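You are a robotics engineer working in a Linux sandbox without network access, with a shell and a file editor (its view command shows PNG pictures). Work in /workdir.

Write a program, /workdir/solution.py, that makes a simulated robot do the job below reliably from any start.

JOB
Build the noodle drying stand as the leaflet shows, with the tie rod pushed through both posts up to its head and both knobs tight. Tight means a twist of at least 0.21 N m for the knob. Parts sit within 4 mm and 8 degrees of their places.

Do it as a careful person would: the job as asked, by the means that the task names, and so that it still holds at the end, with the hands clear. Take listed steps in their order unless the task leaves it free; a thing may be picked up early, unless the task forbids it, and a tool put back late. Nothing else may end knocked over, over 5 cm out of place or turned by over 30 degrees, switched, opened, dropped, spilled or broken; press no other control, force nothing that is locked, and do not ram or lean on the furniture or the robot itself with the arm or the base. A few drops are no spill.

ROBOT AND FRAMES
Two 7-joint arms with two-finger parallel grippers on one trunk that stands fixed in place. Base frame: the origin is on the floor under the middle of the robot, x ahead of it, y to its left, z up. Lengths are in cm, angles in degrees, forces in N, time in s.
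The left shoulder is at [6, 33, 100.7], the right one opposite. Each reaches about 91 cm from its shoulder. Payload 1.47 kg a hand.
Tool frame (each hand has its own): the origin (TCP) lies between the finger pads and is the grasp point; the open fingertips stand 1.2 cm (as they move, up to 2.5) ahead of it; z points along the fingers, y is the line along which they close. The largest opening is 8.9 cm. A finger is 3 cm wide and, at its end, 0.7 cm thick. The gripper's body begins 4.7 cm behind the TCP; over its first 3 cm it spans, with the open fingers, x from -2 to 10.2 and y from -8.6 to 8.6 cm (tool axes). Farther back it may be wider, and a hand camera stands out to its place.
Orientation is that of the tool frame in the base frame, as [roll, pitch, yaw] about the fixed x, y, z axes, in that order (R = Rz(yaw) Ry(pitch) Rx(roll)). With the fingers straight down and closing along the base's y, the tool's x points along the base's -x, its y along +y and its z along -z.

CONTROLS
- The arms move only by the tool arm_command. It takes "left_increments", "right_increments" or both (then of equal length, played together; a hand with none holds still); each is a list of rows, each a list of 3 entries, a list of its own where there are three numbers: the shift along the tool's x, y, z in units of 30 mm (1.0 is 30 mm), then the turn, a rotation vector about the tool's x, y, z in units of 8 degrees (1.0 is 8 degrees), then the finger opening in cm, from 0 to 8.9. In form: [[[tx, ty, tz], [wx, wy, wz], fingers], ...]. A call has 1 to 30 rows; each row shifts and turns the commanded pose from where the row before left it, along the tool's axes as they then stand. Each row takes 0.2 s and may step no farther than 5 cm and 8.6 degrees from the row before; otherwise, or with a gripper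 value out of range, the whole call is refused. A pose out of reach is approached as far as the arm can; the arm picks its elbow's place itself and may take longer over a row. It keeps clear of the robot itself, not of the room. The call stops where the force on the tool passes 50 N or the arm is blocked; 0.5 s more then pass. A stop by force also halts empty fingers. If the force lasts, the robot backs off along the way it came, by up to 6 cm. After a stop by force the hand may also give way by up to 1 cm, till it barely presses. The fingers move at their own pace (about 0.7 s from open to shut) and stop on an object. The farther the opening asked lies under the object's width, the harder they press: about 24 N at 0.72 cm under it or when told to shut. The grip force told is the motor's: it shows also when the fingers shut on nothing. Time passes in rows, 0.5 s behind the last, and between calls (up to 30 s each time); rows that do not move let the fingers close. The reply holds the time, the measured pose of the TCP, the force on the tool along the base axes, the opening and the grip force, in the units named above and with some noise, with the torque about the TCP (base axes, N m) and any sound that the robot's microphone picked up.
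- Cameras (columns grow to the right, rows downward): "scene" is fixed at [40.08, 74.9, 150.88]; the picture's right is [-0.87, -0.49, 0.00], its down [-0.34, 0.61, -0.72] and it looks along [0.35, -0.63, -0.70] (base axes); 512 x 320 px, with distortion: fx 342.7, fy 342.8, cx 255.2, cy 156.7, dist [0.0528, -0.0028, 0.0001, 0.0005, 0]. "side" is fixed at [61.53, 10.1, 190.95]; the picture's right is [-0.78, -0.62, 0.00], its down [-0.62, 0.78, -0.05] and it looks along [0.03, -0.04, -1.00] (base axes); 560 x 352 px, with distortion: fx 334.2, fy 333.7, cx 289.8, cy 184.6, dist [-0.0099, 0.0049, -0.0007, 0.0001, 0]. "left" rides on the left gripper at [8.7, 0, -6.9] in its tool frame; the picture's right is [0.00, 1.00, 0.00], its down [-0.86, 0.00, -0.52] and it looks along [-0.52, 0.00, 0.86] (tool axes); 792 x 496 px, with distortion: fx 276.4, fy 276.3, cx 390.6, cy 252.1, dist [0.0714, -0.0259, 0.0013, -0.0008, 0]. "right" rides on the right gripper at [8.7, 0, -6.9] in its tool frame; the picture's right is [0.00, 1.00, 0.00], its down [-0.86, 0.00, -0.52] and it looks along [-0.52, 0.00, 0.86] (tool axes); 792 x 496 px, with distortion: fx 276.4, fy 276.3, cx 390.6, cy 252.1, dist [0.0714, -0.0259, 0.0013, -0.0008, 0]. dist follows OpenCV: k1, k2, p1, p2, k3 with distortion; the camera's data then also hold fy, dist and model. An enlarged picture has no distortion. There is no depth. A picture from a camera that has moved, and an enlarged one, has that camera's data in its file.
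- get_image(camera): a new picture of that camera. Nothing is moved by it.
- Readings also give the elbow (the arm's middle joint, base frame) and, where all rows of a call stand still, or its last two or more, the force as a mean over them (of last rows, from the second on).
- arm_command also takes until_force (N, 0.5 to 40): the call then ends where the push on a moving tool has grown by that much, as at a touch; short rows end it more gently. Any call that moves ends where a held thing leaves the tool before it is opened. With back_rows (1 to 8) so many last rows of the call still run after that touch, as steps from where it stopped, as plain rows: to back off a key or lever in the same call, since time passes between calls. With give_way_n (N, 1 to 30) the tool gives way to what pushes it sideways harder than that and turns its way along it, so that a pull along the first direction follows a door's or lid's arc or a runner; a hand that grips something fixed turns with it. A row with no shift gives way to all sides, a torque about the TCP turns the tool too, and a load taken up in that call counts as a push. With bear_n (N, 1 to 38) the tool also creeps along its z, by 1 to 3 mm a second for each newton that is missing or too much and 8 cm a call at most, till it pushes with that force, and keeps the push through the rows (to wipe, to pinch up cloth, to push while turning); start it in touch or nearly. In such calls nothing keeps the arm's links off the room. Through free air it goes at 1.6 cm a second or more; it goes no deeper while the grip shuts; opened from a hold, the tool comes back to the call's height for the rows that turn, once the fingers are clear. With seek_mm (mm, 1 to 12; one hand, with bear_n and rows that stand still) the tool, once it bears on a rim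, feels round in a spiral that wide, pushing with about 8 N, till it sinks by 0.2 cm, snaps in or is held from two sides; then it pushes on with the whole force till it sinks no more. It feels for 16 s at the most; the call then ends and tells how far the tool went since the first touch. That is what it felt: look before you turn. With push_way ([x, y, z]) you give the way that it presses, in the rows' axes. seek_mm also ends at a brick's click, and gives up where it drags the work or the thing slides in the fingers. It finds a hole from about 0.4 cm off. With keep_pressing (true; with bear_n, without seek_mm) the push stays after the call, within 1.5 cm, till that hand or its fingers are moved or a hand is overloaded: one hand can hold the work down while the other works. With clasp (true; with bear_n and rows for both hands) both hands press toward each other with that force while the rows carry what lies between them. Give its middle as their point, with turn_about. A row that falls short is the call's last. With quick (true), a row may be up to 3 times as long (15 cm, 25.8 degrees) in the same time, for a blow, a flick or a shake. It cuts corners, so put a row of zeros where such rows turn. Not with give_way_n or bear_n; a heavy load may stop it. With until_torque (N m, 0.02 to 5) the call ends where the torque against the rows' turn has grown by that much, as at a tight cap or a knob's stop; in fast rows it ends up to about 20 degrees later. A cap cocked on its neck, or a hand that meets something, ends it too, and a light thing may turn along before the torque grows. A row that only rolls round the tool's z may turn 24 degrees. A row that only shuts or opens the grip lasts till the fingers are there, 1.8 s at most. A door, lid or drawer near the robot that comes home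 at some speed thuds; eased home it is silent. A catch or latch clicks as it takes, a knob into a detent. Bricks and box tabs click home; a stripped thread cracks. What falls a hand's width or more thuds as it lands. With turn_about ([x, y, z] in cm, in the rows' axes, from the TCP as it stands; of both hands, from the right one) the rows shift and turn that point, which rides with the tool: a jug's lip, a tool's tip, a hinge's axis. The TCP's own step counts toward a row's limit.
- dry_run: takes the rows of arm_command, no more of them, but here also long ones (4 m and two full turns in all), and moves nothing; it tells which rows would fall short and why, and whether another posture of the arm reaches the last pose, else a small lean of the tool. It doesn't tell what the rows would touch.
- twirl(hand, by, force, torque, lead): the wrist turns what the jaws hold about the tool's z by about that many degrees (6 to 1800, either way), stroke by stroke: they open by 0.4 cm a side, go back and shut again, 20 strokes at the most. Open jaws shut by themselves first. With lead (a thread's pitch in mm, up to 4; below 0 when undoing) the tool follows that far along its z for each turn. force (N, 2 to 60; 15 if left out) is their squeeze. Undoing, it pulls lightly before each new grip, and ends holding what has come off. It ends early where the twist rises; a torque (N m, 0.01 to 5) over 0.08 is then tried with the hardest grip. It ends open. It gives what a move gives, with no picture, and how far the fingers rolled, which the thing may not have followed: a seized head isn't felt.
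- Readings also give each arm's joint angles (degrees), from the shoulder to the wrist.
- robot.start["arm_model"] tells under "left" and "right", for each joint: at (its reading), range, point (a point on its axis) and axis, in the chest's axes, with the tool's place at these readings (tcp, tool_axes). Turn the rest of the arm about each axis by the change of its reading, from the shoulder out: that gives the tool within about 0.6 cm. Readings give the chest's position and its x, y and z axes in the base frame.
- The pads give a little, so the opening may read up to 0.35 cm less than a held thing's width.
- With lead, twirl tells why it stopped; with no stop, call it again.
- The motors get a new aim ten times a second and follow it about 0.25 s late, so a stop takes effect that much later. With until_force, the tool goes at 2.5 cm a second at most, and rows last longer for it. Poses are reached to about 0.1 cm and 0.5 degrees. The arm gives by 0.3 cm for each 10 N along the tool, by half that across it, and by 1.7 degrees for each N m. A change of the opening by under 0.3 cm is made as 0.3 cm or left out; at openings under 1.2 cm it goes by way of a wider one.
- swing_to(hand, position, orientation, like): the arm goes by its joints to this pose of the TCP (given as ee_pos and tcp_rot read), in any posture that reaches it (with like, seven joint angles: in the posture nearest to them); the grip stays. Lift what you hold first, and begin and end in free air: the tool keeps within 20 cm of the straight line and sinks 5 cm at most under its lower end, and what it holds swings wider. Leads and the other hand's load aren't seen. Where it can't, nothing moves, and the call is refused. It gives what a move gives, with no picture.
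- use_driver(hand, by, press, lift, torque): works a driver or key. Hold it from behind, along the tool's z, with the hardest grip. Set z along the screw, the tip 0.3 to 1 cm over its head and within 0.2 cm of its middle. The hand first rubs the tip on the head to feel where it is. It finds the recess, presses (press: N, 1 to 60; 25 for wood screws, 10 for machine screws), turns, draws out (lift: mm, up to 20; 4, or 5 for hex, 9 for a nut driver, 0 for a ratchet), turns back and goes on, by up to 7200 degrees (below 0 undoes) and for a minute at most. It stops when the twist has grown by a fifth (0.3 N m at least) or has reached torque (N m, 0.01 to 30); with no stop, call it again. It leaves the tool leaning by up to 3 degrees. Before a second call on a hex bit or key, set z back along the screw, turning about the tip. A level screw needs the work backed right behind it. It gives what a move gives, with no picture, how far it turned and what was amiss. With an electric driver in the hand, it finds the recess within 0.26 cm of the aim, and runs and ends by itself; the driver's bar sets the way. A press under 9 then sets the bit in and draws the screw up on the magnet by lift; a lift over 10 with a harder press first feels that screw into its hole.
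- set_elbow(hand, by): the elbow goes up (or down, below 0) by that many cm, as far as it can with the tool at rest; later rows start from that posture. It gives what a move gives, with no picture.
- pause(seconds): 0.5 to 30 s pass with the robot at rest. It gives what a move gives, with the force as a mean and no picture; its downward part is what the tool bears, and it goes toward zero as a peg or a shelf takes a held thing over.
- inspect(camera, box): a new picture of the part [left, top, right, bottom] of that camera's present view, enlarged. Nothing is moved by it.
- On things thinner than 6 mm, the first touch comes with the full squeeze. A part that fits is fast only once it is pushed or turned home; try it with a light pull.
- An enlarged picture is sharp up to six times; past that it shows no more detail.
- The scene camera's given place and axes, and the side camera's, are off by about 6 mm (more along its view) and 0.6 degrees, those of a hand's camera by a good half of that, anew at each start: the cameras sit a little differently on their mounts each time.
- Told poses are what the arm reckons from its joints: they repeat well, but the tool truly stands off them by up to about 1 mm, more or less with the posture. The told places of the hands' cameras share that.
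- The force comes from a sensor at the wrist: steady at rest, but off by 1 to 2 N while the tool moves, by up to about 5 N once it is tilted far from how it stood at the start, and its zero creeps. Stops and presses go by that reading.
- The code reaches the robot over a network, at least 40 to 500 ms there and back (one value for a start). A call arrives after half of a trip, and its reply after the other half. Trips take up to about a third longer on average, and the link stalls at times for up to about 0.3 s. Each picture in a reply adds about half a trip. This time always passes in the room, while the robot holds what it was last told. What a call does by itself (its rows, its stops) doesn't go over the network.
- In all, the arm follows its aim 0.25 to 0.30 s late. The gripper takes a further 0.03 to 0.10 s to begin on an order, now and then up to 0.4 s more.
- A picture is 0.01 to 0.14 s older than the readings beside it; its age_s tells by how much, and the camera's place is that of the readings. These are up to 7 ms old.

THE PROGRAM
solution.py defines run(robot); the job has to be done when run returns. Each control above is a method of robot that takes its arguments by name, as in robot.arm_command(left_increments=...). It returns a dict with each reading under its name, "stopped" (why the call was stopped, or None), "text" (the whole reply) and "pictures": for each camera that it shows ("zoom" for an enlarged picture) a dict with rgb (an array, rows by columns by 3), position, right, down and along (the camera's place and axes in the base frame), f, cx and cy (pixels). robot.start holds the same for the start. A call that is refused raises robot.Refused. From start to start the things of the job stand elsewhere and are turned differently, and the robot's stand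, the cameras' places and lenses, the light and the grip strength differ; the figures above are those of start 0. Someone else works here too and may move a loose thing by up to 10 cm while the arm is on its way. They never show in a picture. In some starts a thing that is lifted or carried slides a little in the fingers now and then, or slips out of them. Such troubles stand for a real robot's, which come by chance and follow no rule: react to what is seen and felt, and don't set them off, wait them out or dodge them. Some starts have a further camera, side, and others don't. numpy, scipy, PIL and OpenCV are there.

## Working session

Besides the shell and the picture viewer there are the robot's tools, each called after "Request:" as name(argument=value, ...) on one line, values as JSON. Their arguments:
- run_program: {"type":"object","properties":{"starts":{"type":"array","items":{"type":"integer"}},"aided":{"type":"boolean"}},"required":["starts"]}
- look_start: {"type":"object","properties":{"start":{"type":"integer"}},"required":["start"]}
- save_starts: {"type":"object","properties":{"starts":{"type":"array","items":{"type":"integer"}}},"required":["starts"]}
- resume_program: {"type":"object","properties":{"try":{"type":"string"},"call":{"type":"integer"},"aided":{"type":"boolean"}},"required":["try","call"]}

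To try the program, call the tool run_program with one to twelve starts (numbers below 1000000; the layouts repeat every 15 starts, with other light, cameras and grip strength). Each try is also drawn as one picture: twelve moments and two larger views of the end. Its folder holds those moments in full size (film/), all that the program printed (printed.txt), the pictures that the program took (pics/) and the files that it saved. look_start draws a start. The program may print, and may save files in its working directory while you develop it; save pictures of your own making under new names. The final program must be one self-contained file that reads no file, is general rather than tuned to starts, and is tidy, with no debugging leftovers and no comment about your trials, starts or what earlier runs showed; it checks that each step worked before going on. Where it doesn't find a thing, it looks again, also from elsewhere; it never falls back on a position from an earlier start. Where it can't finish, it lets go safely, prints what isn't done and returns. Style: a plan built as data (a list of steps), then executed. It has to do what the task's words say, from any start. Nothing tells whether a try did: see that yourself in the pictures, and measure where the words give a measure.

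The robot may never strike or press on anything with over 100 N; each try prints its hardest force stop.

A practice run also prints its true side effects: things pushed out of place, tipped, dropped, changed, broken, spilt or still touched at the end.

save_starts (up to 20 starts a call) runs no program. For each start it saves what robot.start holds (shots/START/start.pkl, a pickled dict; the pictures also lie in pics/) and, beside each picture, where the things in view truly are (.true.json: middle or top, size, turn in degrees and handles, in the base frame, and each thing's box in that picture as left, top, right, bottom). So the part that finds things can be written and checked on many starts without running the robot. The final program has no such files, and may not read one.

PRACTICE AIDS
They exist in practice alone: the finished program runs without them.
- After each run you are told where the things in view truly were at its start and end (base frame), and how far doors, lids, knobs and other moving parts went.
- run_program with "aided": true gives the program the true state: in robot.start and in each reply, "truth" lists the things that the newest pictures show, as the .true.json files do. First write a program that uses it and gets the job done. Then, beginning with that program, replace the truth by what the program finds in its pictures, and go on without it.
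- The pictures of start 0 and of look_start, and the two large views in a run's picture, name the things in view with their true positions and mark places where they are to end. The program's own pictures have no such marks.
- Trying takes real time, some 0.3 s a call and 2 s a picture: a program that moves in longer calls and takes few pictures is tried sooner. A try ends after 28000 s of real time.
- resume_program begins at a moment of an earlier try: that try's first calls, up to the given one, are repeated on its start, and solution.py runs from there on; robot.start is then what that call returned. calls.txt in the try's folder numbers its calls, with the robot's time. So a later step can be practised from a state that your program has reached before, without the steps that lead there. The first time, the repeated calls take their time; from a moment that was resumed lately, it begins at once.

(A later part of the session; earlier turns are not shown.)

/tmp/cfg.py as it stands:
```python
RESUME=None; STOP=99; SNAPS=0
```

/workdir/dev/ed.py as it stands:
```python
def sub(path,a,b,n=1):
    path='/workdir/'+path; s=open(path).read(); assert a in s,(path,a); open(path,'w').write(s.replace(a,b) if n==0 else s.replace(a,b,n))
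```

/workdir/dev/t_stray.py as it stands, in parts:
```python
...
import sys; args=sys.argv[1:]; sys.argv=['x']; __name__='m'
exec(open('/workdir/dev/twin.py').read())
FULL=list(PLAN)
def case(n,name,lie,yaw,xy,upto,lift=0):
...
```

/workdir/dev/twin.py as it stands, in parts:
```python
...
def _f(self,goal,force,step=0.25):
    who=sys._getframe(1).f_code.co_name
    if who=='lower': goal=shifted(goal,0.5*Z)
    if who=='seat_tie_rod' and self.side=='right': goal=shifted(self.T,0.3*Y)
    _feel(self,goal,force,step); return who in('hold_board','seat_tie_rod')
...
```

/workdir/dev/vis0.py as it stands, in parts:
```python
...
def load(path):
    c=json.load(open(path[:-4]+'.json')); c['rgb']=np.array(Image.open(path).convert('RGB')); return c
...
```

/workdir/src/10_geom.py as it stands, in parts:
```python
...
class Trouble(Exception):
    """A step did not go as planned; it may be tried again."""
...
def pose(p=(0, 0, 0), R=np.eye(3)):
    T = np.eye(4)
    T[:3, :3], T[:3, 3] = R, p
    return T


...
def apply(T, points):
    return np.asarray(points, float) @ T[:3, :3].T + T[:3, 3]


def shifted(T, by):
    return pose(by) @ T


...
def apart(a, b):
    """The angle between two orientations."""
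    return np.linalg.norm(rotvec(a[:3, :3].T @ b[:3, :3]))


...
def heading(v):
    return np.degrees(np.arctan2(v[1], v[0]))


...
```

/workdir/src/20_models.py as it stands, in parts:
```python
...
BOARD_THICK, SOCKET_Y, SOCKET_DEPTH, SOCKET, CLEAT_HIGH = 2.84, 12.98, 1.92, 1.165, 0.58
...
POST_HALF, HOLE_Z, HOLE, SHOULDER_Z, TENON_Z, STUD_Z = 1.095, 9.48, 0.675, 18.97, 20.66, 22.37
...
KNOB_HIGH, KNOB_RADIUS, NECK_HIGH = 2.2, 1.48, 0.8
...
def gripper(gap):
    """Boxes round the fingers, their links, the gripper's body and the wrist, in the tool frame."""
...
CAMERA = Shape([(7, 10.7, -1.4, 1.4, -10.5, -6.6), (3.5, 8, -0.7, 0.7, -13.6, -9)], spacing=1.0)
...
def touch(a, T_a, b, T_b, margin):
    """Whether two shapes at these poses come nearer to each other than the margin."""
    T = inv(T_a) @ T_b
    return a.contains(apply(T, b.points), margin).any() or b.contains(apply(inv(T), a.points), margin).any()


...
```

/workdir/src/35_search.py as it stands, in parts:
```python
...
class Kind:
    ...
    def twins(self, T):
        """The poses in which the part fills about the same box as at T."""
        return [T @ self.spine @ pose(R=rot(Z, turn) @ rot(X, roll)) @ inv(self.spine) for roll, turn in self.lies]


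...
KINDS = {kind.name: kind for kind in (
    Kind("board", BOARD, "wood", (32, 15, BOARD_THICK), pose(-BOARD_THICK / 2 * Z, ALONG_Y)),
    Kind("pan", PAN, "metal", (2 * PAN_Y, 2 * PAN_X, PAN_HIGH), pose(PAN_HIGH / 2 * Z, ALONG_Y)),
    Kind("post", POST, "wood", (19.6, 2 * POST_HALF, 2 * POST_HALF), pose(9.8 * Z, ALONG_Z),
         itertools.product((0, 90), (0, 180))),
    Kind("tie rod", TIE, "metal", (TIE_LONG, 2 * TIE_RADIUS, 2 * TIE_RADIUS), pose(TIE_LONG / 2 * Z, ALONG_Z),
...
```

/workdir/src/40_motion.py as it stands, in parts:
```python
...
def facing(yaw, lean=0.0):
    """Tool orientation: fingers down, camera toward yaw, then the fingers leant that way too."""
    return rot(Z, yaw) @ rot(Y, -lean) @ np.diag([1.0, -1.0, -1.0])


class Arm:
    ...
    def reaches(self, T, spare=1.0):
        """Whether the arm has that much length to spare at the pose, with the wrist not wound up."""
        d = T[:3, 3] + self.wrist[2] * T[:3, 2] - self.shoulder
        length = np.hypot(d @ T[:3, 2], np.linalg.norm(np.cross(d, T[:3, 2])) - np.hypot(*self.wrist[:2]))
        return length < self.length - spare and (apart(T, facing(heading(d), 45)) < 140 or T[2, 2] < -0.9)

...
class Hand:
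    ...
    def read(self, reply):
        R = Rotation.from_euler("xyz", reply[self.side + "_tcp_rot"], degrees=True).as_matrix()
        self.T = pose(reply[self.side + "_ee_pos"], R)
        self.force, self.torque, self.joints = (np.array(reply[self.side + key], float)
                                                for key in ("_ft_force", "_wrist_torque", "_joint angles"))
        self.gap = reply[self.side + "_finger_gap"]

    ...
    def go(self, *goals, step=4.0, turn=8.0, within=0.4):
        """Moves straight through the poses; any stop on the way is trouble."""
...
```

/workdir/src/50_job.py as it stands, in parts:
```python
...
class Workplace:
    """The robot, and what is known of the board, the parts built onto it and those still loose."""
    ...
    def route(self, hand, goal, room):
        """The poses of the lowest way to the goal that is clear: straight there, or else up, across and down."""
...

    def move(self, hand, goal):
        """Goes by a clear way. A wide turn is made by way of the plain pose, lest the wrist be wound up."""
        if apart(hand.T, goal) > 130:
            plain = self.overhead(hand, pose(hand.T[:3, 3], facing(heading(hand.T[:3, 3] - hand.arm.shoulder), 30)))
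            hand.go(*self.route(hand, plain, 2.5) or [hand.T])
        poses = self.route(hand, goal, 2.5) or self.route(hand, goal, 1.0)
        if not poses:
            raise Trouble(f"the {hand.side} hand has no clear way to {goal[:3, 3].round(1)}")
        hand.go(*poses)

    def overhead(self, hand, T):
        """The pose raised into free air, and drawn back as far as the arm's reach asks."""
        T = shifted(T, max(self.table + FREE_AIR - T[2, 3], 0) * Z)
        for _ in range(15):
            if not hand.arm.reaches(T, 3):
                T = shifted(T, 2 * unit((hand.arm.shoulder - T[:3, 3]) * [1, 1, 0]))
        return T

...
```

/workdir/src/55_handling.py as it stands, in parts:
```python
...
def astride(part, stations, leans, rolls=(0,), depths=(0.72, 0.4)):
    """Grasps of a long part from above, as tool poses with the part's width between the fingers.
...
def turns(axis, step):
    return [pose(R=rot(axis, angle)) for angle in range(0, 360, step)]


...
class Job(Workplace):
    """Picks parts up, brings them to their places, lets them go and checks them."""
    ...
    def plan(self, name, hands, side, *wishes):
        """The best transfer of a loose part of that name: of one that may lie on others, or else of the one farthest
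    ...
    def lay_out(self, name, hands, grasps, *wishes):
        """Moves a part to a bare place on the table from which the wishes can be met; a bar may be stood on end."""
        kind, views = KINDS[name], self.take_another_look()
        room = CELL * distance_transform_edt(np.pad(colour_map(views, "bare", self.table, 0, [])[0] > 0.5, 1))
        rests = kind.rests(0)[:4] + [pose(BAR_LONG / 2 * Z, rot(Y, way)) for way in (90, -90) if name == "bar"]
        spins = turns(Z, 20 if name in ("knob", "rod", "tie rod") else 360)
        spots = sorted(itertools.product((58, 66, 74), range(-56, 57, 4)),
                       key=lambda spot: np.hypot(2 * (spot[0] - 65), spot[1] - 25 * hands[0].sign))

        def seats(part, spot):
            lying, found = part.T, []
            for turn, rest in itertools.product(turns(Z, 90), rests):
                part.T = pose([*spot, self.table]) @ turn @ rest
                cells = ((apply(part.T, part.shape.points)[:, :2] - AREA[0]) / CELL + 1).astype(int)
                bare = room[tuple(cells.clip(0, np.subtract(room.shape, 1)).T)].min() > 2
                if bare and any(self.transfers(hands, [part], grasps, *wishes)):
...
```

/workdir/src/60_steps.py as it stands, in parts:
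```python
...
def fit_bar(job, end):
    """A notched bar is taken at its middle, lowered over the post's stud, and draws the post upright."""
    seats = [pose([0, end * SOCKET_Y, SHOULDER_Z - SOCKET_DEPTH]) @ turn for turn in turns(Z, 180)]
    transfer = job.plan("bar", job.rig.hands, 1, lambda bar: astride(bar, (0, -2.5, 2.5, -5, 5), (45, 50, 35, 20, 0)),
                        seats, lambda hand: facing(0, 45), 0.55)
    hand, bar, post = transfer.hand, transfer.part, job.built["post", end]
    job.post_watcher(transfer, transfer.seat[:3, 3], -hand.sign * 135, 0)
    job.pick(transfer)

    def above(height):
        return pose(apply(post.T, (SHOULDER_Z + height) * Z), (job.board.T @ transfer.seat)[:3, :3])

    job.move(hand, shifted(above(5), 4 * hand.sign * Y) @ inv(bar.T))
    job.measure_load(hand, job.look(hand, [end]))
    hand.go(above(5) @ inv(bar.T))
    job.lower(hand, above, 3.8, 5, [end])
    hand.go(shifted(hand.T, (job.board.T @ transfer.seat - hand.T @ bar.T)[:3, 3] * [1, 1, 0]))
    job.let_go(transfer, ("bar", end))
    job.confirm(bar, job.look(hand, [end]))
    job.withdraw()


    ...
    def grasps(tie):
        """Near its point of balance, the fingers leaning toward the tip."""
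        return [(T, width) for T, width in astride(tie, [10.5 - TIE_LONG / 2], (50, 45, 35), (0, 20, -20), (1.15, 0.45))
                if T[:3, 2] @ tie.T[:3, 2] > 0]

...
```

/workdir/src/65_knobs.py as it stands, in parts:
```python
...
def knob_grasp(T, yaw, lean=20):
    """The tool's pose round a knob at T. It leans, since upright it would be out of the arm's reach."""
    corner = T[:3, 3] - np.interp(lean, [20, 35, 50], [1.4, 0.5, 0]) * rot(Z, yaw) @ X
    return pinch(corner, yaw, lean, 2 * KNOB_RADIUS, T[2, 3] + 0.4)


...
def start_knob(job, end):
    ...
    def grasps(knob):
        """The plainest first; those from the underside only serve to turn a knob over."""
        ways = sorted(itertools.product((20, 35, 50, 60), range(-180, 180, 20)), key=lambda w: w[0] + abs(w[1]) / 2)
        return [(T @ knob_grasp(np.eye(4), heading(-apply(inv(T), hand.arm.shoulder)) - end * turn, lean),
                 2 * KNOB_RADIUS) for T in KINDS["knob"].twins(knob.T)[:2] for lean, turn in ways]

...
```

```bash
cd /workdir && cat > /tmp/e.py <<'E'
import sys; sys.path.insert(0,'/workdir/dev')
from ed import sub
M='src/20_models.py'; F='src/35_search.py'; J='src/50_job.py'; H='src/55_handling.py'; S='src/60_steps.py'; K='src/65_knobs.py'; P='src/90_plan.py'
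def cut(path,a,b,new):
    s=open('/workdir/'+path).read(); i=s.index(a); j=s.index(b,i) if b else len(s); open('/workdir/'+path,'w').write(s[:i]+new+s[j:])
open('dev/ed.py','a').write('''def cut(path,a,b,new):
    s=open('/workdir/'+path).read(); i=s.index(a); j=s.index(b,i) if b else len(s); open('/workdir/'+path,'w').write(s[:i]+new+s[j:])
M='src/20_models.py'; V='src/30_vision.py'; F='src/35_search.py'; A='src/40_motion.py'; J='src/50_job.py'; H='src/55_handling.py'; S='src/60_steps.py'; K='src/65_knobs.py'; P='src/90_plan.py'
''')
cut(J,'    def move(self','    def overhead','''    def move(self, hand, goal):
        """Goes by a clear way. A wide turn is made by way of the plain pose, lest the wrist be wound up."""
        poses = apart(hand.T, goal) < 130 and self.route(hand, goal, 2.5)
        if not poses and apart(hand.T, goal) > 60:
            plain = pose(hand.T[:3, 3], facing(heading(hand.T[:3, 3] - hand.arm.shoulder), 30))
            hand.go(*self.route(hand, self.overhead(hand, plain), 2.5) or [hand.T])
            poses = self.route(hand, goal, 2.5)
        poses = poses or self.route(hand, goal, 1.0)
        if not poses:
            raise Trouble(f"the {hand.side} hand has no clear way to {goal[:3, 3].round(1)}")
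        hand.go(*poses)

''')
sub(K,'[20, 35, 50], [1.4, 0.5, 0]','[20, 35, 50, 60], [1.4, 0.5, 0, 0.25]')
cut(K,'''        return [(T @ knob_grasp(np.eye(4)''','    seats = ','''        ahead = knob.T[:3, 3] - hand.arm.shoulder if abs(knob.T[2, 2]) > 0.7 else -Z
        return [(T @ knob_grasp(np.eye(4), heading(ahead @ T[:3, :3]) - end * turn, lean), 2 * KNOB_RADIUS)
                for T in KINDS["knob"].twins(knob.T)[:2] for lean, turn in ways]

''')
sub(S,'''    seats = [pose([0, end * SOCKET_Y, SHOULDER_Z - SOCKET_DEPTH]) @ turn for turn in turns(Z, 180)]
    transfer = job.plan("bar", job.rig.hands, 1, lambda bar: astride(bar, (0, -2.5, 2.5, -5, 5), (45, 50, 35, 20, 0)),
                        seats, lambda hand: facing(0, 45), 0.55)
''','''    def grasps(bar):
        """From its notched side."""
        return [(T, width) for T, width in astride(bar, (0, -2.5, 2.5), (45, 50, 35, 20))
                if T[:3, 2] @ bar.T[:3, 2] < -0.5]

    seats = [pose([0, end * SOCKET_Y, SHOULDER_Z - SOCKET_DEPTH]) @ turn for turn in turns(Z, 180)]
    transfer = job.plan("bar", job.rig.hands, 1, grasps, seats, lambda hand: facing(0, 45), 0.55)
''')
E
python3 /tmp/e.py
python3 dev/t_stray.py "0,'post',0,5,(85,-22),'right post'"  "0,'post',3,-5,(68,-22),'right post'" "0,'knob',1,0,(57,5),'left knob on'" "0,'knob',2,0,(57,5),'left knob on'"  "0,'knob',4,0,(57,5),'right knob on'" "0,'knob',8,0,(57,5),'right knob on'" > /tmp/o1 2>&1 &
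python3 dev/t_stray.py "0,'bar',1,5,(72,-30),'left bar'" "0,'bar',3,5,(72,-30),'right bar'" "0,'bar',2,5,(72,-30),'right bar'" "0,'knob',1,0,(57,-5),'right knob on'" "0,'knob',0,0,(57,25),'right knob on'" > /tmp/o2 2>&1; wait; cat /tmp/o1 /tmp/o2
```

```text
--- post lie 0 yaw 5 at (85, -22) for right post: FAILED 17s
   pick right post at [ 84.3 -22.1  77.2] z[ 0.7  0.1 -0.7] y[ 0.1 -1.   0. ] play 0.50
!! the right hand has no clear way to [ 58.  -24.7  80.2] move:97 < set_down:131 < lay_out:126 < plan:94 < stand_post:31
--- post lie 3 yaw -5 at (68, -22) for right post: OK 19s
   pick right post at [ 65.3 -21.8  76.9] z[ 0.  0. -1.] y[0.1 1.  0. ] play 0.55
   drop right at [ 71.7 -12.2  87.4] z[-0.1  1.   0. ] x[0. 0. 1.] 
--- knob lie 1 yaw 0 at (57, 5) for left knob on: FAILED 9s
   pick left knob at [55.6  5.8 76.9] z[ 0.8 -0.4 -0.5] y[-0.5 -0.9  0. ] play 0.50
   drop left at [67.3 50.7 76.5] z[-0.3  0.4 -0.9] x[ 0.6 -0.6 -0.5] 
!! no grasp of the knob is clear plan:95 < start_knob:95 < carry_out:44
--- knob lie 2 yaw 0 at (57, 5) for left knob on: FAILED 14s
!! no grasp of the knob is clear plan:95 < start_knob:95 < carry_out:44
--- knob lie 4 yaw 0 at (57, 5) for right knob on: FAILED 20s
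!! no grasp of the knob is clear plan:95 < start_knob:95 < carry_out:44
--- knob lie 8 yaw 0 at (57, 5) for right knob on: FAILED 20s
!! no grasp of the knob is clear plan:95 < start_knob:95 < carry_out:44
--- bar lie 1 yaw 5 at (72, -30) for left bar: FAILED 3s
   pick right bar at [ 71.3 -30.1  77.3] z[ 0.7  0.1 -0.7] y[ 0.1 -1.   0. ] play 0.50
   drop right at [ 65.  -26.1  85.5] z[-0.   0.7 -0.7] x[ 0.  -0.7 -0.7] 
!! no grasp of the bar is clear plan:95 < fit_bar:55 < carry_out:44
--- bar lie 3 yaw 5 at (72, -30) for right bar: FAILED 4s
   pick right bar at [ 71.3 -30.1  77.3] z[ 0.7  0.1 -0.7] y[ 0.1 -1.   0. ] play 0.50
   drop right at [ 65.  -21.9  85.5] z[-0.  -0.7 -0.7] x[ 0.   0.7 -0.7] 
!! no grasp of the bar is clear plan:95 < fit_bar:55 < carry_out:44
--- bar lie 2 yaw 5 at (72, -30) for right bar: FAILED 4s
   pick right bar at [ 70.6 -30.1  76.8] z[ 0.9  0.1 -0.5] y[ 0.1 -1.   0. ] play 0.50
   drop right at [ 66.  -23.2  86.2] z[ 0.  -0.5 -0.9] x[ 0.   0.9 -0.5] 
!! there is no room for the left hand to watch from watch:142 < post_watcher:140 < fit_bar:57 < carry_out:44
--- knob lie 1 yaw 0 at (57, -5) for right knob on: FAILED 20s
   pick right knob at [55.6 -5.8 76.9] z[ 0.8  0.4 -0.5] y[ 0.5 -0.9  0. ] play 0.50
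   drop right at [ 67.3 -29.3  76.5] z[-0.4  0.3 -0.9] x[ 0.6 -0.6 -0.5] 
!! no grasp of the knob is clear plan:95 < start_knob:95 < carry_out:44
--- knob lie 0 yaw 0 at (57, 25) for right knob on: OK 5s
   pick right knob at [56.2 24.9 77.2] z[ 0.3  0.1 -0.9] y[ 0.2 -1.  -0. ] play 0.55
```

```bash
cd /workdir && python3 - <<'E'
import sys; sys.path.insert(0,'/workdir/dev')
from ed import *
sub('dev/twin.py',"if who=='lower': goal=shifted(goal,0.5*Z)","if who=='lower': goal=shifted(goal,0.5*Z)\n    if who=='set_down': goal=shifted(goal,0.6*Z)")
sub(H,'25 * hands[0].sign','40 * hands[0].sign')
E
cat > /tmp/t4.py <<'E'
import sys; sys.argv=['x']
exec(open('/workdir/dev/t_stray.py').read())
def why(self, hand, T, margin, gap=None, ignore=(), floor=None, other_at=None, room=2.5):
    if not hand.arm.reaches(T): return 'reach'
    movers = [(gripper(round(gap or max(hand.gap, hand.opening), 1)), T), (CAMERA, T)]
    if hand.load and hand.load not in ignore: movers.append((hand.load.shape, T @ hand.load.T))
    for k,(shape, here) in enumerate(movers):
        P = apply(here, shape.points)
        if P[:, 2].min() < self.table + (margin if floor is None else floor): return f'floor{k} {P[:,2].min()-self.table:.2f}'
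        for p in self.stand+self.loose:
            if p not in ignore and touch(shape,here,p.shape,p.T,margin): return f'{k} {p.name}'
    return 'ok'
_m=Workplace.move
def mv(self,hand,goal):
    try: _m(self,hand,goal)
    except Trouble:
        print('move fails',hand.T[:3,3],goal,why(self,hand,goal,0.3),why(self,hand,shifted(goal,10*Z),1),file=sys.stderr); raise
Workplace.move=mv
case(0,'post',0,5,(85,-22),'right post')
_p=Job.plan
def pl(self,name,hands,side,grasps,seats,prefer,play):
    p=[q for q in self.loose if q.name==name][0]; h=hands[0]
    for T,w in grasps(p):
        r=why(self,h,T,0.1,gap=w+2*play,ignore=[p])
        if not r.startswith('floor') or float(r.split()[1])>-0.3: print(r,T[:3,2],T[:3,0],why(self,h,shifted(T,4*Z),0.6,gap=w+2*play,ignore=[p]),file=sys.stderr)
    raise Trouble('x')
Job.plan=pl
case(0,'knob',2,0,(57,5),'left knob on')
E
python3 /tmp/t4.py
```

```text
--- post lie 0 yaw 5 at (85, -22) for right post: FAILED 10s
   pick right post at [ 84.3 -22.1  77.2] z[ 0.7  0.1 -0.7] y[ 0.1 -1.   0. ] play 0.50
!! the right hand has no clear way to [ 65.3 -52.   80.2] move:97 < mv:15 < set_down:131 < lay_out:126 < plan:94
--- knob lie 2 yaw 0 at (57, 5) for left knob on: FAILED 0s
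!! x pl:26 < start_knob:95 < carry_out:44move fails [ 84.3 -22.1  81.2] [[  0.7  -0.    0.7  65.3]
 [  0.   -1.    0.  -52. ]
 [  0.7  -0.   -0.7  80.2]
 [  0.    0.    0.    1. ]] ok ok
reach [ 0.   0.9 -0.3] [ 0.  -0.3 -0.9] reach
reach [ 0.1  0.9 -0.3] [ 0.3 -0.3 -0.9] reach
reach [-0.1  0.9 -0.3] [-0.3 -0.3 -0.9] reach
reach [ 0.   0.8 -0.6] [ 0.  -0.6 -0.8] reach
reach [ 0.2  0.9 -0.3] [ 0.6 -0.3 -0.7] reach
reach [-0.2  0.9 -0.3] [-0.6 -0.3 -0.7] reach
reach [-0.2  0.8 -0.5] [-0.3 -0.6 -0.8] reach
reach [ 0.3  0.9 -0.2] [ 0.8 -0.3 -0.5] reach
reach [-0.3  0.9 -0.2] [-0.8 -0.3 -0.5] reach
reach [-0.4  0.8 -0.4] [-0.5 -0.6 -0.6] reach
reach [ 0.3  0.9 -0.1] [ 0.9 -0.3 -0.2] reach
reach [-0.3  0.9 -0.1] [-0.9 -0.3 -0.2] reach
reach [-0.3  0.6 -0.7] [-0.2 -0.8 -0.6] reach
0 bar [ 0.   0.5 -0.9] [ 0.  -0.9 -0.5] 0 bar
reach [-0.5  0.8 -0.3] [-0.7 -0.6 -0.4] reach
reach [0.3 0.9 0.1] [ 0.9 -0.3  0.2] reach
reach [-0.3  0.9  0.1] [-0.9 -0.3  0.2] reach
reach [-0.5  0.6 -0.6] [-0.4 -0.8 -0.5] reach
reach [-0.3  0.5 -0.8] [-0.2 -0.9 -0.5] reach
reach [-0.6  0.8 -0.1] [-0.8 -0.6 -0.1] reach
reach [0.3 0.9 0.2] [ 0.8 -0.3  0.5] reach
reach [-0.3  0.9  0.2] [-0.8 -0.3  0.5] reach
reach [-0.7  0.6 -0.4] [-0.6 -0.8 -0.3] reach
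reach [-0.6  0.5 -0.7] [-0.3 -0.9 -0.4] reach
reach [-0.6  0.8  0.1] [-0.8 -0.6  0.1] reach
reach [0.2 0.9 0.3] [ 0.6 -0.3  0.7] reach
reach [-0.2  0.9  0.3] [-0.6 -0.3  0.7] reach
reach [-0.8  0.6 -0.1] [-0.6 -0.8 -0.1] reach
reach [-0.8  0.5 -0.4] [-0.4 -0.9 -0.2] reach
reach [0.5 0.8 0.3] [ 0.7 -0.6  0.4] floor0 -9.38
reach [-0.5  0.8  0.3] [-0.7 -0.6  0.4] reach
reach [0.1 0.9 0.3] [ 0.3 -0.3  0.9] reach
reach [-0.1  0.9  0.3] [-0.3 -0.3  0.9] reach
reach [-0.8  0.6  0.1] [-0.6 -0.8  0.1] reach
reach [-0.9  0.5 -0.2] [-0.5 -0.9 -0.1] reach
reach [0.4 0.8 0.4] [ 0.5 -0.6  0.6] reach
reach [-0.4  0.8  0.4] [-0.5 -0.6  0.6] reach
reach [0.  0.9 0.3] [ 0.  -0.3  0.9] reach
reach [-0.7  0.6  0.4] [-0.6 -0.8  0.3] reach
reach [-0.9  0.5  0.2] [-0.5 -0.9  0.1] reach
reach [0.2 0.8 0.5] [ 0.3 -0.6  0.8] reach
reach [-0.2  0.8  0.5] [-0.3 -0.6  0.8] reach
reach [0.5 0.6 0.6] [ 0.4 -0.8  0.5] floor0 -17.51
reach [-0.5  0.6  0.6] [-0.4 -0.8  0.5] reach
reach [-0.7  0.5  0.4] [-0.4 -0.9  0.3] reach
reach [0.  0.8 0.6] [ 0.  -0.6  0.8] reach
reach [0.3 0.6 0.7] [ 0.2 -0.8  0.6] reach
reach [-0.3  0.6  0.7] [-0.2 -0.8  0.6] reach
reach [-0.6  0.5  0.7] [-0.3 -0.9  0.4] reach
reach [0.  0.6 0.8] [ 0.  -0.8  0.6] reach
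reach [0.3 0.5 0.8] [ 0.2 -0.9  0.5] reach
reach [-0.3  0.5  0.8] [-0.2 -0.9  0.5] reach
reach [0.  0.5 0.9] [ 0.  -0.9  0.5] reach
floor0 0.09 [ 0.  -0.9 -0.3] [ 0.   0.3 -0.9] floor1 -1.48
reach [-0.1 -0.9 -0.3] [-0.3  0.3 -0.9] reach
reach [-0.2 -0.9 -0.3] [-0.6  0.3 -0.7] reach
reach [-0.2 -0.8 -0.5] [-0.3  0.6 -0.8] reach
reach [-0.3 -0.9 -0.2] [-0.8  0.3 -0.5] reach
reach [-0.4 -0.8 -0.4] [-0.5  0.6 -0.6] reach
reach [-0.3 -0.9 -0.1] [-0.9  0.3 -0.2] reach
0 bar [ 0.  -0.5 -0.9] [ 0.   0.9 -0.5] 0 bar
reach [-0.5 -0.8 -0.3] [-0.7  0.6 -0.4] reach
reach [-0.3 -0.9  0.1] [-0.9  0.3  0.2] reach
reach [-0.5 -0.6 -0.6] [-0.4  0.8 -0.5] reach
reach [-0.6 -0.8 -0.1] [-0.8  0.6 -0.1] reach
reach [-0.7 -0.6 -0.4] [-0.6  0.8 -0.3] reach
reach [-0.6 -0.5 -0.7] [-0.3  0.9 -0.4] reach
reach [-0.6 -0.8  0.1] [-0.8  0.6  0.1] reach
reach [-0.8 -0.6 -0.1] [-0.6  0.8 -0.1] reach
reach [-0.8 -0.5 -0.4] [-0.4  0.9 -0.3] reach
reach [-0.5 -0.8  0.3] [-0.7  0.6  0.4] reach
reach [-0.8 -0.6  0.1] [-0.6  0.8  0.1] reach
reach [-0.9 -0.5 -0.2] [-0.5  0.9 -0.1] reach
reach [-0.4 -0.8  0.4] [-0.5  0.6  0.6] floor0 -13.67
reach [-0.7 -0.6  0.4] [-0.6  0.8  0.3] reach
reach [-0.9 -0.5  0.2] [-0.5  0.9  0.1] reach
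reach [-0.5 -0.6  0.6] [-0.4  0.8  0.5] reach
reach [-0.7 -0.5  0.4] [-0.4  0.9  0.2] reach
reach [-0.3 -0.6  0.7] [-0.2  0.8  0.6] reach
reach [-0.6 -0.5  0.7] [-0.3  0.9  0.4] reach
reach [-0.3 -0.5  0.8] [-0.2  0.9  0.5] reach
reach [-0.  -0.5  0.9] [-0.   0.9  0.5] floor0 -23.42
```

```bash
cd /workdir && wc -l src/*.py && cat build.sh dbuild.sh && ls dev && ls runs | tail -20
```

```text
  104 src/10_geom.py
  191 src/20_models.py
  223 src/30_vision.py
  149 src/35_search.py
  164 src/40_motion.py
  251 src/50_job.py
  317 src/55_handling.py
  222 src/60_steps.py
  197 src/65_knobs.py
   57 src/90_plan.py
 1875 total
#!/bin/bash
# usage: build.sh [extra dev files]  -> solution.py
cd /workdir; cat src/*.py "$@" > solution.py; python3 -m py_compile solution.py
#!/bin/bash
# usage: dbuild.sh [state file to resume or -] [stop step] [snaps 0/1] [extra file]
cd /workdir; R=None; [ -n "$1" ] && [ "$1" != "-" ] && R="'/workdir/$1'"
echo "RESUME=$R; STOP=${2:-99}; SNAPS=${3:-1}" > /tmp/cfg.py
./build.sh /tmp/cfg.py dev/hooks.py dev/devrun.py $4
b_end.py
b_held.py
b_len.py
b_spot.py
b_survey.py
devrun.py
dims.py
e1.py
e10.py
e11.py
e2.py
e3.py
e4.py
e5.py
e6.py
e7.py
e8.py
e9.py
ed.py
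hooks.py
kin.py
lg.sh
lib0.py
off.py
sec.sh
show.py
t_col.py
t_find.py
t_grip.py
t_pan.py
t_stray.py
twin.py
vis0.py
030_start1
030_start2
031_start1
031_start2
032_start1
032_start2
032_start4
032_start5
033_start0
033_start10
033_start11
033_start12
033_start13
033_start14
033_start4
033_start5
033_start6
033_start7
033_start8
033_start9
```

```bash
cd /workdir && cat src/10_geom.py src/20_models.py
```

```text
"""Builds the noodle drying stand: pan, posts, tie rod, notched bars, knobs and drying rods.

Lengths are in cm, angles in degrees. A pose is a 4 x 4 matrix. The parts are found and measured
in the hand cameras' pictures by fitting models of their edges; every joint is made by feel.
"""
import collections
import contextlib
import functools
import itertools
import time

import cv2
import numpy as np
from numpy.linalg import inv
from scipy.linalg import block_diag
from scipy.ndimage import binary_erosion, distance_transform_edt
from scipy.optimize import least_squares
from scipy.spatial.transform import Rotation

X, Y, Z = np.eye(3)


class Trouble(Exception):
    """A step did not go as planned; it may be tried again."""


class Slipped(Trouble):
    """The fingers have lost what they held."""


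# ---------------------------------------------------------------- geometry

def unit(v):
    return np.asarray(v, float) / np.linalg.norm(v)


def rot(axis, degrees):
    return cv2.Rodrigues(unit(axis) * np.radians(float(degrees)))[0]


def rotvec(R):
    return Rotation.from_matrix(R[:3, :3]).as_rotvec(degrees=True)


def pose(p=(0, 0, 0), R=np.eye(3)):
    T = np.eye(4)
    T[:3, :3], T[:3, 3] = R, p
    return T


def twist(d):
    """The pose that shifts by d[:3] and turns by the rotation vector d[3:]."""
    return pose(d[:3], Rotation.from_rotvec(d[3:], degrees=True).as_matrix())


def untwist(T):
    return np.concatenate([T[:3, 3], rotvec(T)])


def apply(T, points):
    return np.asarray(points, float) @ T[:3, :3].T + T[:3, 3]


def shifted(T, by):
    return pose(by) @ T


def between(a, b, share):
    """The pose that far along the straight way from a to b."""
    return pose(a[:3, 3] + share * (b[:3, 3] - a[:3, 3]),
                a[:3, :3] @ Rotation.from_rotvec(share * rotvec(inv(a) @ b), degrees=True).as_matrix())


def about(point, R):
    """The motion that turns by R about the point."""
    return pose(point - R @ point, R)


def apart(a, b):
    """The angle between two orientations."""
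    return np.linalg.norm(rotvec(a[:3, :3].T @ b[:3, :3]))


def nudges(frame, shifts=(0, 0, 0), turns=(0, 0, 0), step=0.4):
    """The motions on a grid that reaches so far along and about the frame's axes."""
    ticks = [np.linspace(-reach, reach, 2 * round(reach / size) + 1)
             for reaches, size in ((shifts, step), (turns, 3.75 * step)) for reach in reaches]
    back = inv(frame)
    return (frame @ twist(d) @ back for d in itertools.product(*ticks))


def heading(v):
    return np.degrees(np.arctan2(v[1], v[0]))


def angle_between(a, b):
    return np.degrees(np.arccos(np.clip(unit(a) @ unit(b), -1, 1)))


def turn_onto(a, b):
    """The smallest rotation that takes direction a to direction b."""
    axis = np.cross(a, b)
    return np.eye(3) if np.linalg.norm(axis) < 1e-9 else rot(axis, angle_between(a, b))


# ---------------------------------------------------------------- the kit

class Shape:
    """A solid made of boxes (x0, x1, y0, y1, z0, z1) and of cylinders (radius, z0, z1) round z.

    trusted tells which edge points are matched to pictures. A rod's first cylinder is its shaft. spots are dark
    places that tell which way round it lies: the point, its normal, a lighter point, and their least log contrast.
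    """

    def __init__(self, boxes=(), cylinders=(), spacing=0.3, shiny=False, trusted=None, rod=False, spots=()):
        b = np.array(boxes, float).reshape(-1, 3, 2)
        self.low, self.high = b.min(2), b.max(2)
        self.cylinders, self.spacing, self.shiny, self.trusted = list(cylinders), spacing, shiny, trusted
        self.rod, self.spots = rod, [np.array(column) for column in zip(*spots)]
        self.bounds = np.vstack([self.low, self.high] + [[(-r, -r, z0), (r, r, z1)] for r, z0, z1 in cylinders])
        self.creases = self._creases()
        self.points = np.vstack([self.creases[:, :3]] + [
            [[radius * x, radius * y, z] for z in self._steps(z0, z1) for x, y in ((1, 0), (0, 1), (-1, 0), (0, -1))]
            for radius, z0, z1 in self.cylinders])

    def contains(self, P, grow=0.0):
        inside = ((P > self.bounds.min(0) - grow) & (P < self.bounds.max(0) + grow)).all(1)
        if inside.any():
            P = P[inside]
            found = ((P[:, None] > self.low - grow) & (P[:, None] < self.high + grow)).all(2).any(1)
            for radius, z0, z1 in self.cylinders:
                found |= (np.hypot(P[:, 0], P[:, 1]) < radius + grow) & (P[:, 2] > z0 - grow) & (P[:, 2] < z1 + grow)
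            inside[inside] = found
        return inside

    def _steps(self, a, b):
        n = max(1, int(abs(b - a) / self.spacing))
        return a + (b - a) * (np.arange(n) + 0.5) / n

    def _creases(self):
        """Rows of point, tangent, the two faces' normals, and 1 for an outer edge or 0 for an inner."""
        rows, axes = [np.zeros((0, 13))], np.eye(3)
        for low, high in zip(self.low, self.high):
            for k, si, sj in np.ndindex(3, 2, 2):
                i, j = (k + 1) % 3, (k + 2) % 3
                along = self._steps(low[k], high[k])
                P = np.zeros((len(along), 3))
                P[:, k], P[:, i], P[:, j] = along, (low, high)[si][i], (low, high)[sj][j]
                a, b = axes[i] * (2 * si - 1), axes[j] * (2 * sj - 1)
                on_a, on_b, across = (self.contains(P + 0.005 * d) for d in (a - b, b - a, a + b))
                for keep, n1, n2, outer in ((~on_a & ~on_b & ~across, a, b, 1),
                                            (on_b & across & ~on_a, a, -b, 0),
                                            (on_a & across & ~on_b, -a, b, 0)):
                    rows.append(np.c_[P[keep], np.tile(np.r_[axes[k], n1, n2, outer], (keep.sum(), 1))])
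        for radius, z0, z1 in self.cylinders:
            t = self._steps(0, 2 * np.pi * radius) / radius
            out, one = np.c_[np.cos(t), np.sin(t), 0 * t], np.ones((len(t), 1))
            for z, face in ((z0, -Z), (z1, Z)):
                if not any(r > radius and a - 0.01 < z < b + 0.01 for r, a, b in self.cylinders):
                    rows.append(np.c_[out * radius + z * Z, np.cross(Z, out), out, one * face, one])
        return np.vstack(rows)

    def outline(self, eye):
        """Points and tangents of the edges that face the eye, and each one's outward direction
        (zero where the edge is no silhouette)."""
        c = self.creases
        sight = eye - c[:, :3]
        sight /= np.linalg.norm(sight, axis=1, keepdims=True)
        facing = np.sort(np.c_[(sight * c[:, 6:9]).sum(1), (sight * c[:, 9:12]).sum(1)], axis=1)
        outer = c[:, 12] > 0
        rim = outer & (facing[:, 0] <= 0) & (facing[:, 1] > 0)
        keep = (rim | (facing[:, 0] > np.where(outer, 0.2, 0.0))) & (not self.rod)
        rows = [np.c_[c[:, :6], (c[:, 6:9] + c[:, 9:12]) * rim[:, None]][keep]]
        distance = np.hypot(eye[0], eye[1])
        for radius, z0, z1 in self.cylinders:
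            for side in (-1, 1) if distance > 1.5 * radius else ():
                t = np.arctan2(eye[1], eye[0]) + side * np.arccos(radius / distance)
                out, z = np.array([np.cos(t), np.sin(t), 0]), self._steps(z0, z1)
                rows.append(np.c_[out * radius + z[:, None] * Z, np.tile(np.r_[Z, out], (len(z), 1))])
        rows = np.vstack(rows)
        if self.trusted:
            rows = rows[self.trusted(rows[:, :3]) & rows[:, 6:].any(1)]
        return rows[:, :3], rows[:, 3:6], rows[:, 6:]

    def hides(self, eye, P, grow):
        """Whether the solid, grown by that much, lies between the eye and each point."""
        d = P - eye
        d[np.abs(d) < 1e-9] = 1e-9
        t0, t1 = (self.low - grow - eye) / d[:, None], (self.high + grow - eye) / d[:, None]
        enter, leave = np.minimum(t0, t1).max(2), np.maximum(t0, t1).min(2)
        hidden = (np.maximum(enter, 0) < np.minimum(leave, 1)).any(1)
        for radius, z0, z1 in self.cylinders:
            a, b = (d[:, :2] ** 2).sum(1), d[:, :2] @ eye[:2]
            root = np.sqrt(np.maximum(b * b - a * (eye[:2] @ eye[:2] - (radius + grow) ** 2), 0))
            ends = np.sort(np.c_[z0 - grow - eye[2], z1 + grow - eye[2]] / d[:, 2:], axis=1)
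            hidden |= (np.maximum((-b - root) / a, ends[:, 0]).clip(0)
                       < np.minimum((-b + root) / a, ends[:, 1]).clip(None, 1))
        return hidden


def mirrored(boxes, axis):
    """The boxes and their mirror images across the plane normal to that axis."""
    sign = np.ones(6)
    sign[2 * axis:2 * axis + 2] = -1
    return list(boxes) + [tuple(sign * b) for b in boxes]


# Board: origin in the middle of its top, y along it.
BOARD_THICK, SOCKET_Y, SOCKET_DEPTH, SOCKET, CLEAT_HIGH = 2.84, 12.98, 1.92, 1.165, 0.58
BOARD = Shape(mirrored([(SOCKET, 7.48, -15.98, 15.98, -2.7, 0), (5.18, 5.73, -2.98, 2.98, 0, CLEAT_HIGH)], 0)
              + mirrored([(-SOCKET, SOCKET, SOCKET_Y + SOCKET, 15.98, -2.7, 0),
                          (1.02, 3.98, 9.69, 10.23, 0, CLEAT_HIGH), (-3.98, -1.02, 9.69, 10.23, 0, CLEAT_HIGH)], 1)
              + [(-SOCKET, SOCKET, SOCKET - SOCKET_Y, SOCKET_Y - SOCKET, -2.7, 0)], spacing=0.4)

# Pan: origin under the middle of its floor, y along it. Only the straight parts of its rim are matched.
PAN_X, PAN_Y, PAN_HIGH, PAN_WALL = 5.03, 9.52, 2.15, 0.12
PAN = Shape(mirrored([(PAN_X - PAN_WALL, PAN_X, 1.2 - PAN_Y, PAN_Y - 1.2, 0, PAN_HIGH)], 0)
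            + mirrored([(1.2 - PAN_X, PAN_X - 1.2, PAN_Y - PAN_WALL, PAN_Y, 0, PAN_HIGH)], 1)
            + [(PAN_WALL - PAN_X, PAN_X - PAN_WALL, PAN_WALL - PAN_Y, PAN_Y - PAN_WALL, 0, PAN_HIGH - 0.3)], shiny=True,
            trusted=lambda P: (P[:, 2] > PAN_HIGH - 0.01) & (np.abs(P[:, :2]) > [PAN_X - 0.01, PAN_Y - 0.01]).any(1))

# Post: origin in the middle of its foot, z toward the stud, y along the cross hole.
POST_HALF, HOLE_Z, HOLE, SHOULDER_Z, TENON_Z, STUD_Z = 1.095, 9.48, 0.675, 18.97, 20.66, 22.37
POST = Shape(mirrored([(HOLE, POST_HALF, -POST_HALF, POST_HALF, HOLE_Z - HOLE, HOLE_Z + HOLE)], 0)
             + [(-0.9, 0.9, -0.9, 0.9, 0, 0.19),
                (-POST_HALF, POST_HALF, -POST_HALF, POST_HALF, 0.19, HOLE_Z - HOLE),
                (-POST_HALF, POST_HALF, -POST_HALF, POST_HALF, HOLE_Z + HOLE, SHOULDER_Z),
                (-0.595, 0.595, -0.595, 0.595, SHOULDER_Z, TENON_Z)], [(0.28, TENON_Z, STUD_Z)], spacing=0.25,
             spots=[((x, side * POST_HALF, HOLE_Z + z), side * Y, (x, side * POST_HALF, HOLE_Z + 5 * z), 0.2)
                    for side in (-1, 1) for x in (-0.3, 0.3) for z in (-0.3, 0.3)])

# Notched bar: origin in the middle of its underside, x along it.
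BAR_LONG, BAR_HALF, BAR_HIGH, NOTCH_FLOOR, MORTISE, NOTCHES = 22.76, 1.195, 1.98, 0.98, 0.64, (3.6, 6.6, 9.6)
BAR = Shape(mirrored([(x0, x1, -BAR_HALF, BAR_HALF, z0, z1) for x0, x1, z0, z1 in (
    (MORTISE, BAR_LONG / 2, 0, NOTCH_FLOOR), (MORTISE, 2.9, NOTCH_FLOOR, BAR_HIGH),
    (4.3, 5.9, NOTCH_FLOOR, 1.75), (4.44, 5.76, 1.75, BAR_HIGH),
    (7.3, 8.9, NOTCH_FLOOR, 1.75), (7.44, 8.76, 1.75, BAR_HIGH),
    (10.3, BAR_LONG / 2, NOTCH_FLOOR, 1.75), (10.44, BAR_LONG / 2, 1.75, BAR_HIGH))], 0)
    + mirrored([(-MORTISE, MORTISE, MORTISE, BAR_HALF, 0, BAR_HIGH)], 1), spacing=0.25)

# Tie rod: origin under its head, z toward the tip.
TIE_LONG, TIE_RADIUS, HEAD_LONG, HEAD_RADIUS = 29.15, 0.595, 1.97, 1.085
TIE = Shape(cylinders=[(TIE_RADIUS, 0, TIE_LONG - 0.25), (0.42, TIE_LONG - 0.25, TIE_LONG),
                       (HEAD_RADIUS, -HEAD_LONG, 0)], spacing=0.25, shiny=True, rod=True,
            spots=[(HEAD_RADIUS * out - HEAD_LONG / 2 * Z, out, TIE_RADIUS * out + 3 * Z, 0.5)
                   for out in (X, Y, -X, -Y)])
HEAD = Shape(cylinders=[(HEAD_RADIUS, -HEAD_LONG, 0)], spacing=0.15, shiny=True)

# Knob: origin in the middle of its underside.
KNOB_HIGH, KNOB_RADIUS, NECK_HIGH = 2.2, 1.48, 0.8
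KNOB = Shape(cylinders=[(1.03, 0, NECK_HIGH), (KNOB_RADIUS, NECK_HIGH, 1.97), (1.27, 1.97, KNOB_HIGH)], spacing=0.15)

# Drying rod, without its rounded ends: origin in its middle, z along it.
ROD_LONG, ROD_RADIUS = 31.74, 0.597
ROD = Shape(cylinders=[(ROD_RADIUS, -ROD_LONG / 2, ROD_LONG / 2)], spacing=0.25, rod=True)


def fingertip(gap):
    """How far the fingertips stand ahead of the TCP: they swing on 5.5 cm links."""
    return np.sqrt(5.5 ** 2 - (gap / 2 - 0.9) ** 2) - 3.0


@functools.lru_cache(None)
def gripper(gap):
    """Boxes round the fingers, their links, the gripper's body and the wrist, in the tool frame."""
    tip, y = fingertip(gap), gap / 2
    return Shape(mirrored([(-1.5, 1.5, y, y + 0.7, tip - 2, tip), (-1.5, 1.5, y, y + 1.3, -6, tip - 0.9),
                           (-1.6, 1.6, y, y + 2.2, -6, tip - 4.2), (-1.2, 1.2, y, y + 3.5, -6, tip - 5.2),
                           (-1.2, 1.2, y, y + 4.8, -9.3, tip - 6.2)], 1)
                 + [(-2.6, 2.6, -5, 5, -8, -4.7), (-3.7, 3.7, -5.1, 5.1, -16.5, -8),
                    (-5.9, -3, -2.5, 2.5, -12.8, -8.2), (-4.3, 4.3, -5.3, 5.3, -29, -16.5)], spacing=1.0)


CAMERA = Shape([(7, 10.7, -1.4, 1.4, -10.5, -6.6), (3.5, 8, -0.7, 0.7, -13.6, -9)], spacing=1.0)
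EYE = np.array([8.7, 0, -6.9])


def touch(a, T_a, b, T_b, margin):
    """Whether two shapes at these poses come nearer to each other than the margin."""
    T = inv(T_a) @ T_b
    return a.contains(apply(T, b.points), margin).any() or b.contains(apply(inv(T), a.points), margin).any()


class Part:
    """A thing and its pose: in the base frame, or in the tool frame of the hand that holds it."""

    def __init__(self, name, shape, T):
        self.name, self.shape, self.T = name, shape, T
        self.askew = True               # unless it was seen to lie flat, or in its holder
        self.hand = self.gap = None     # while it is held
        self.key = self.seat = None     # once it has a place in the stand

    def pose_in(self, view):
        return view.tools[self.hand.side] @ self.T if self.hand else self.T
```

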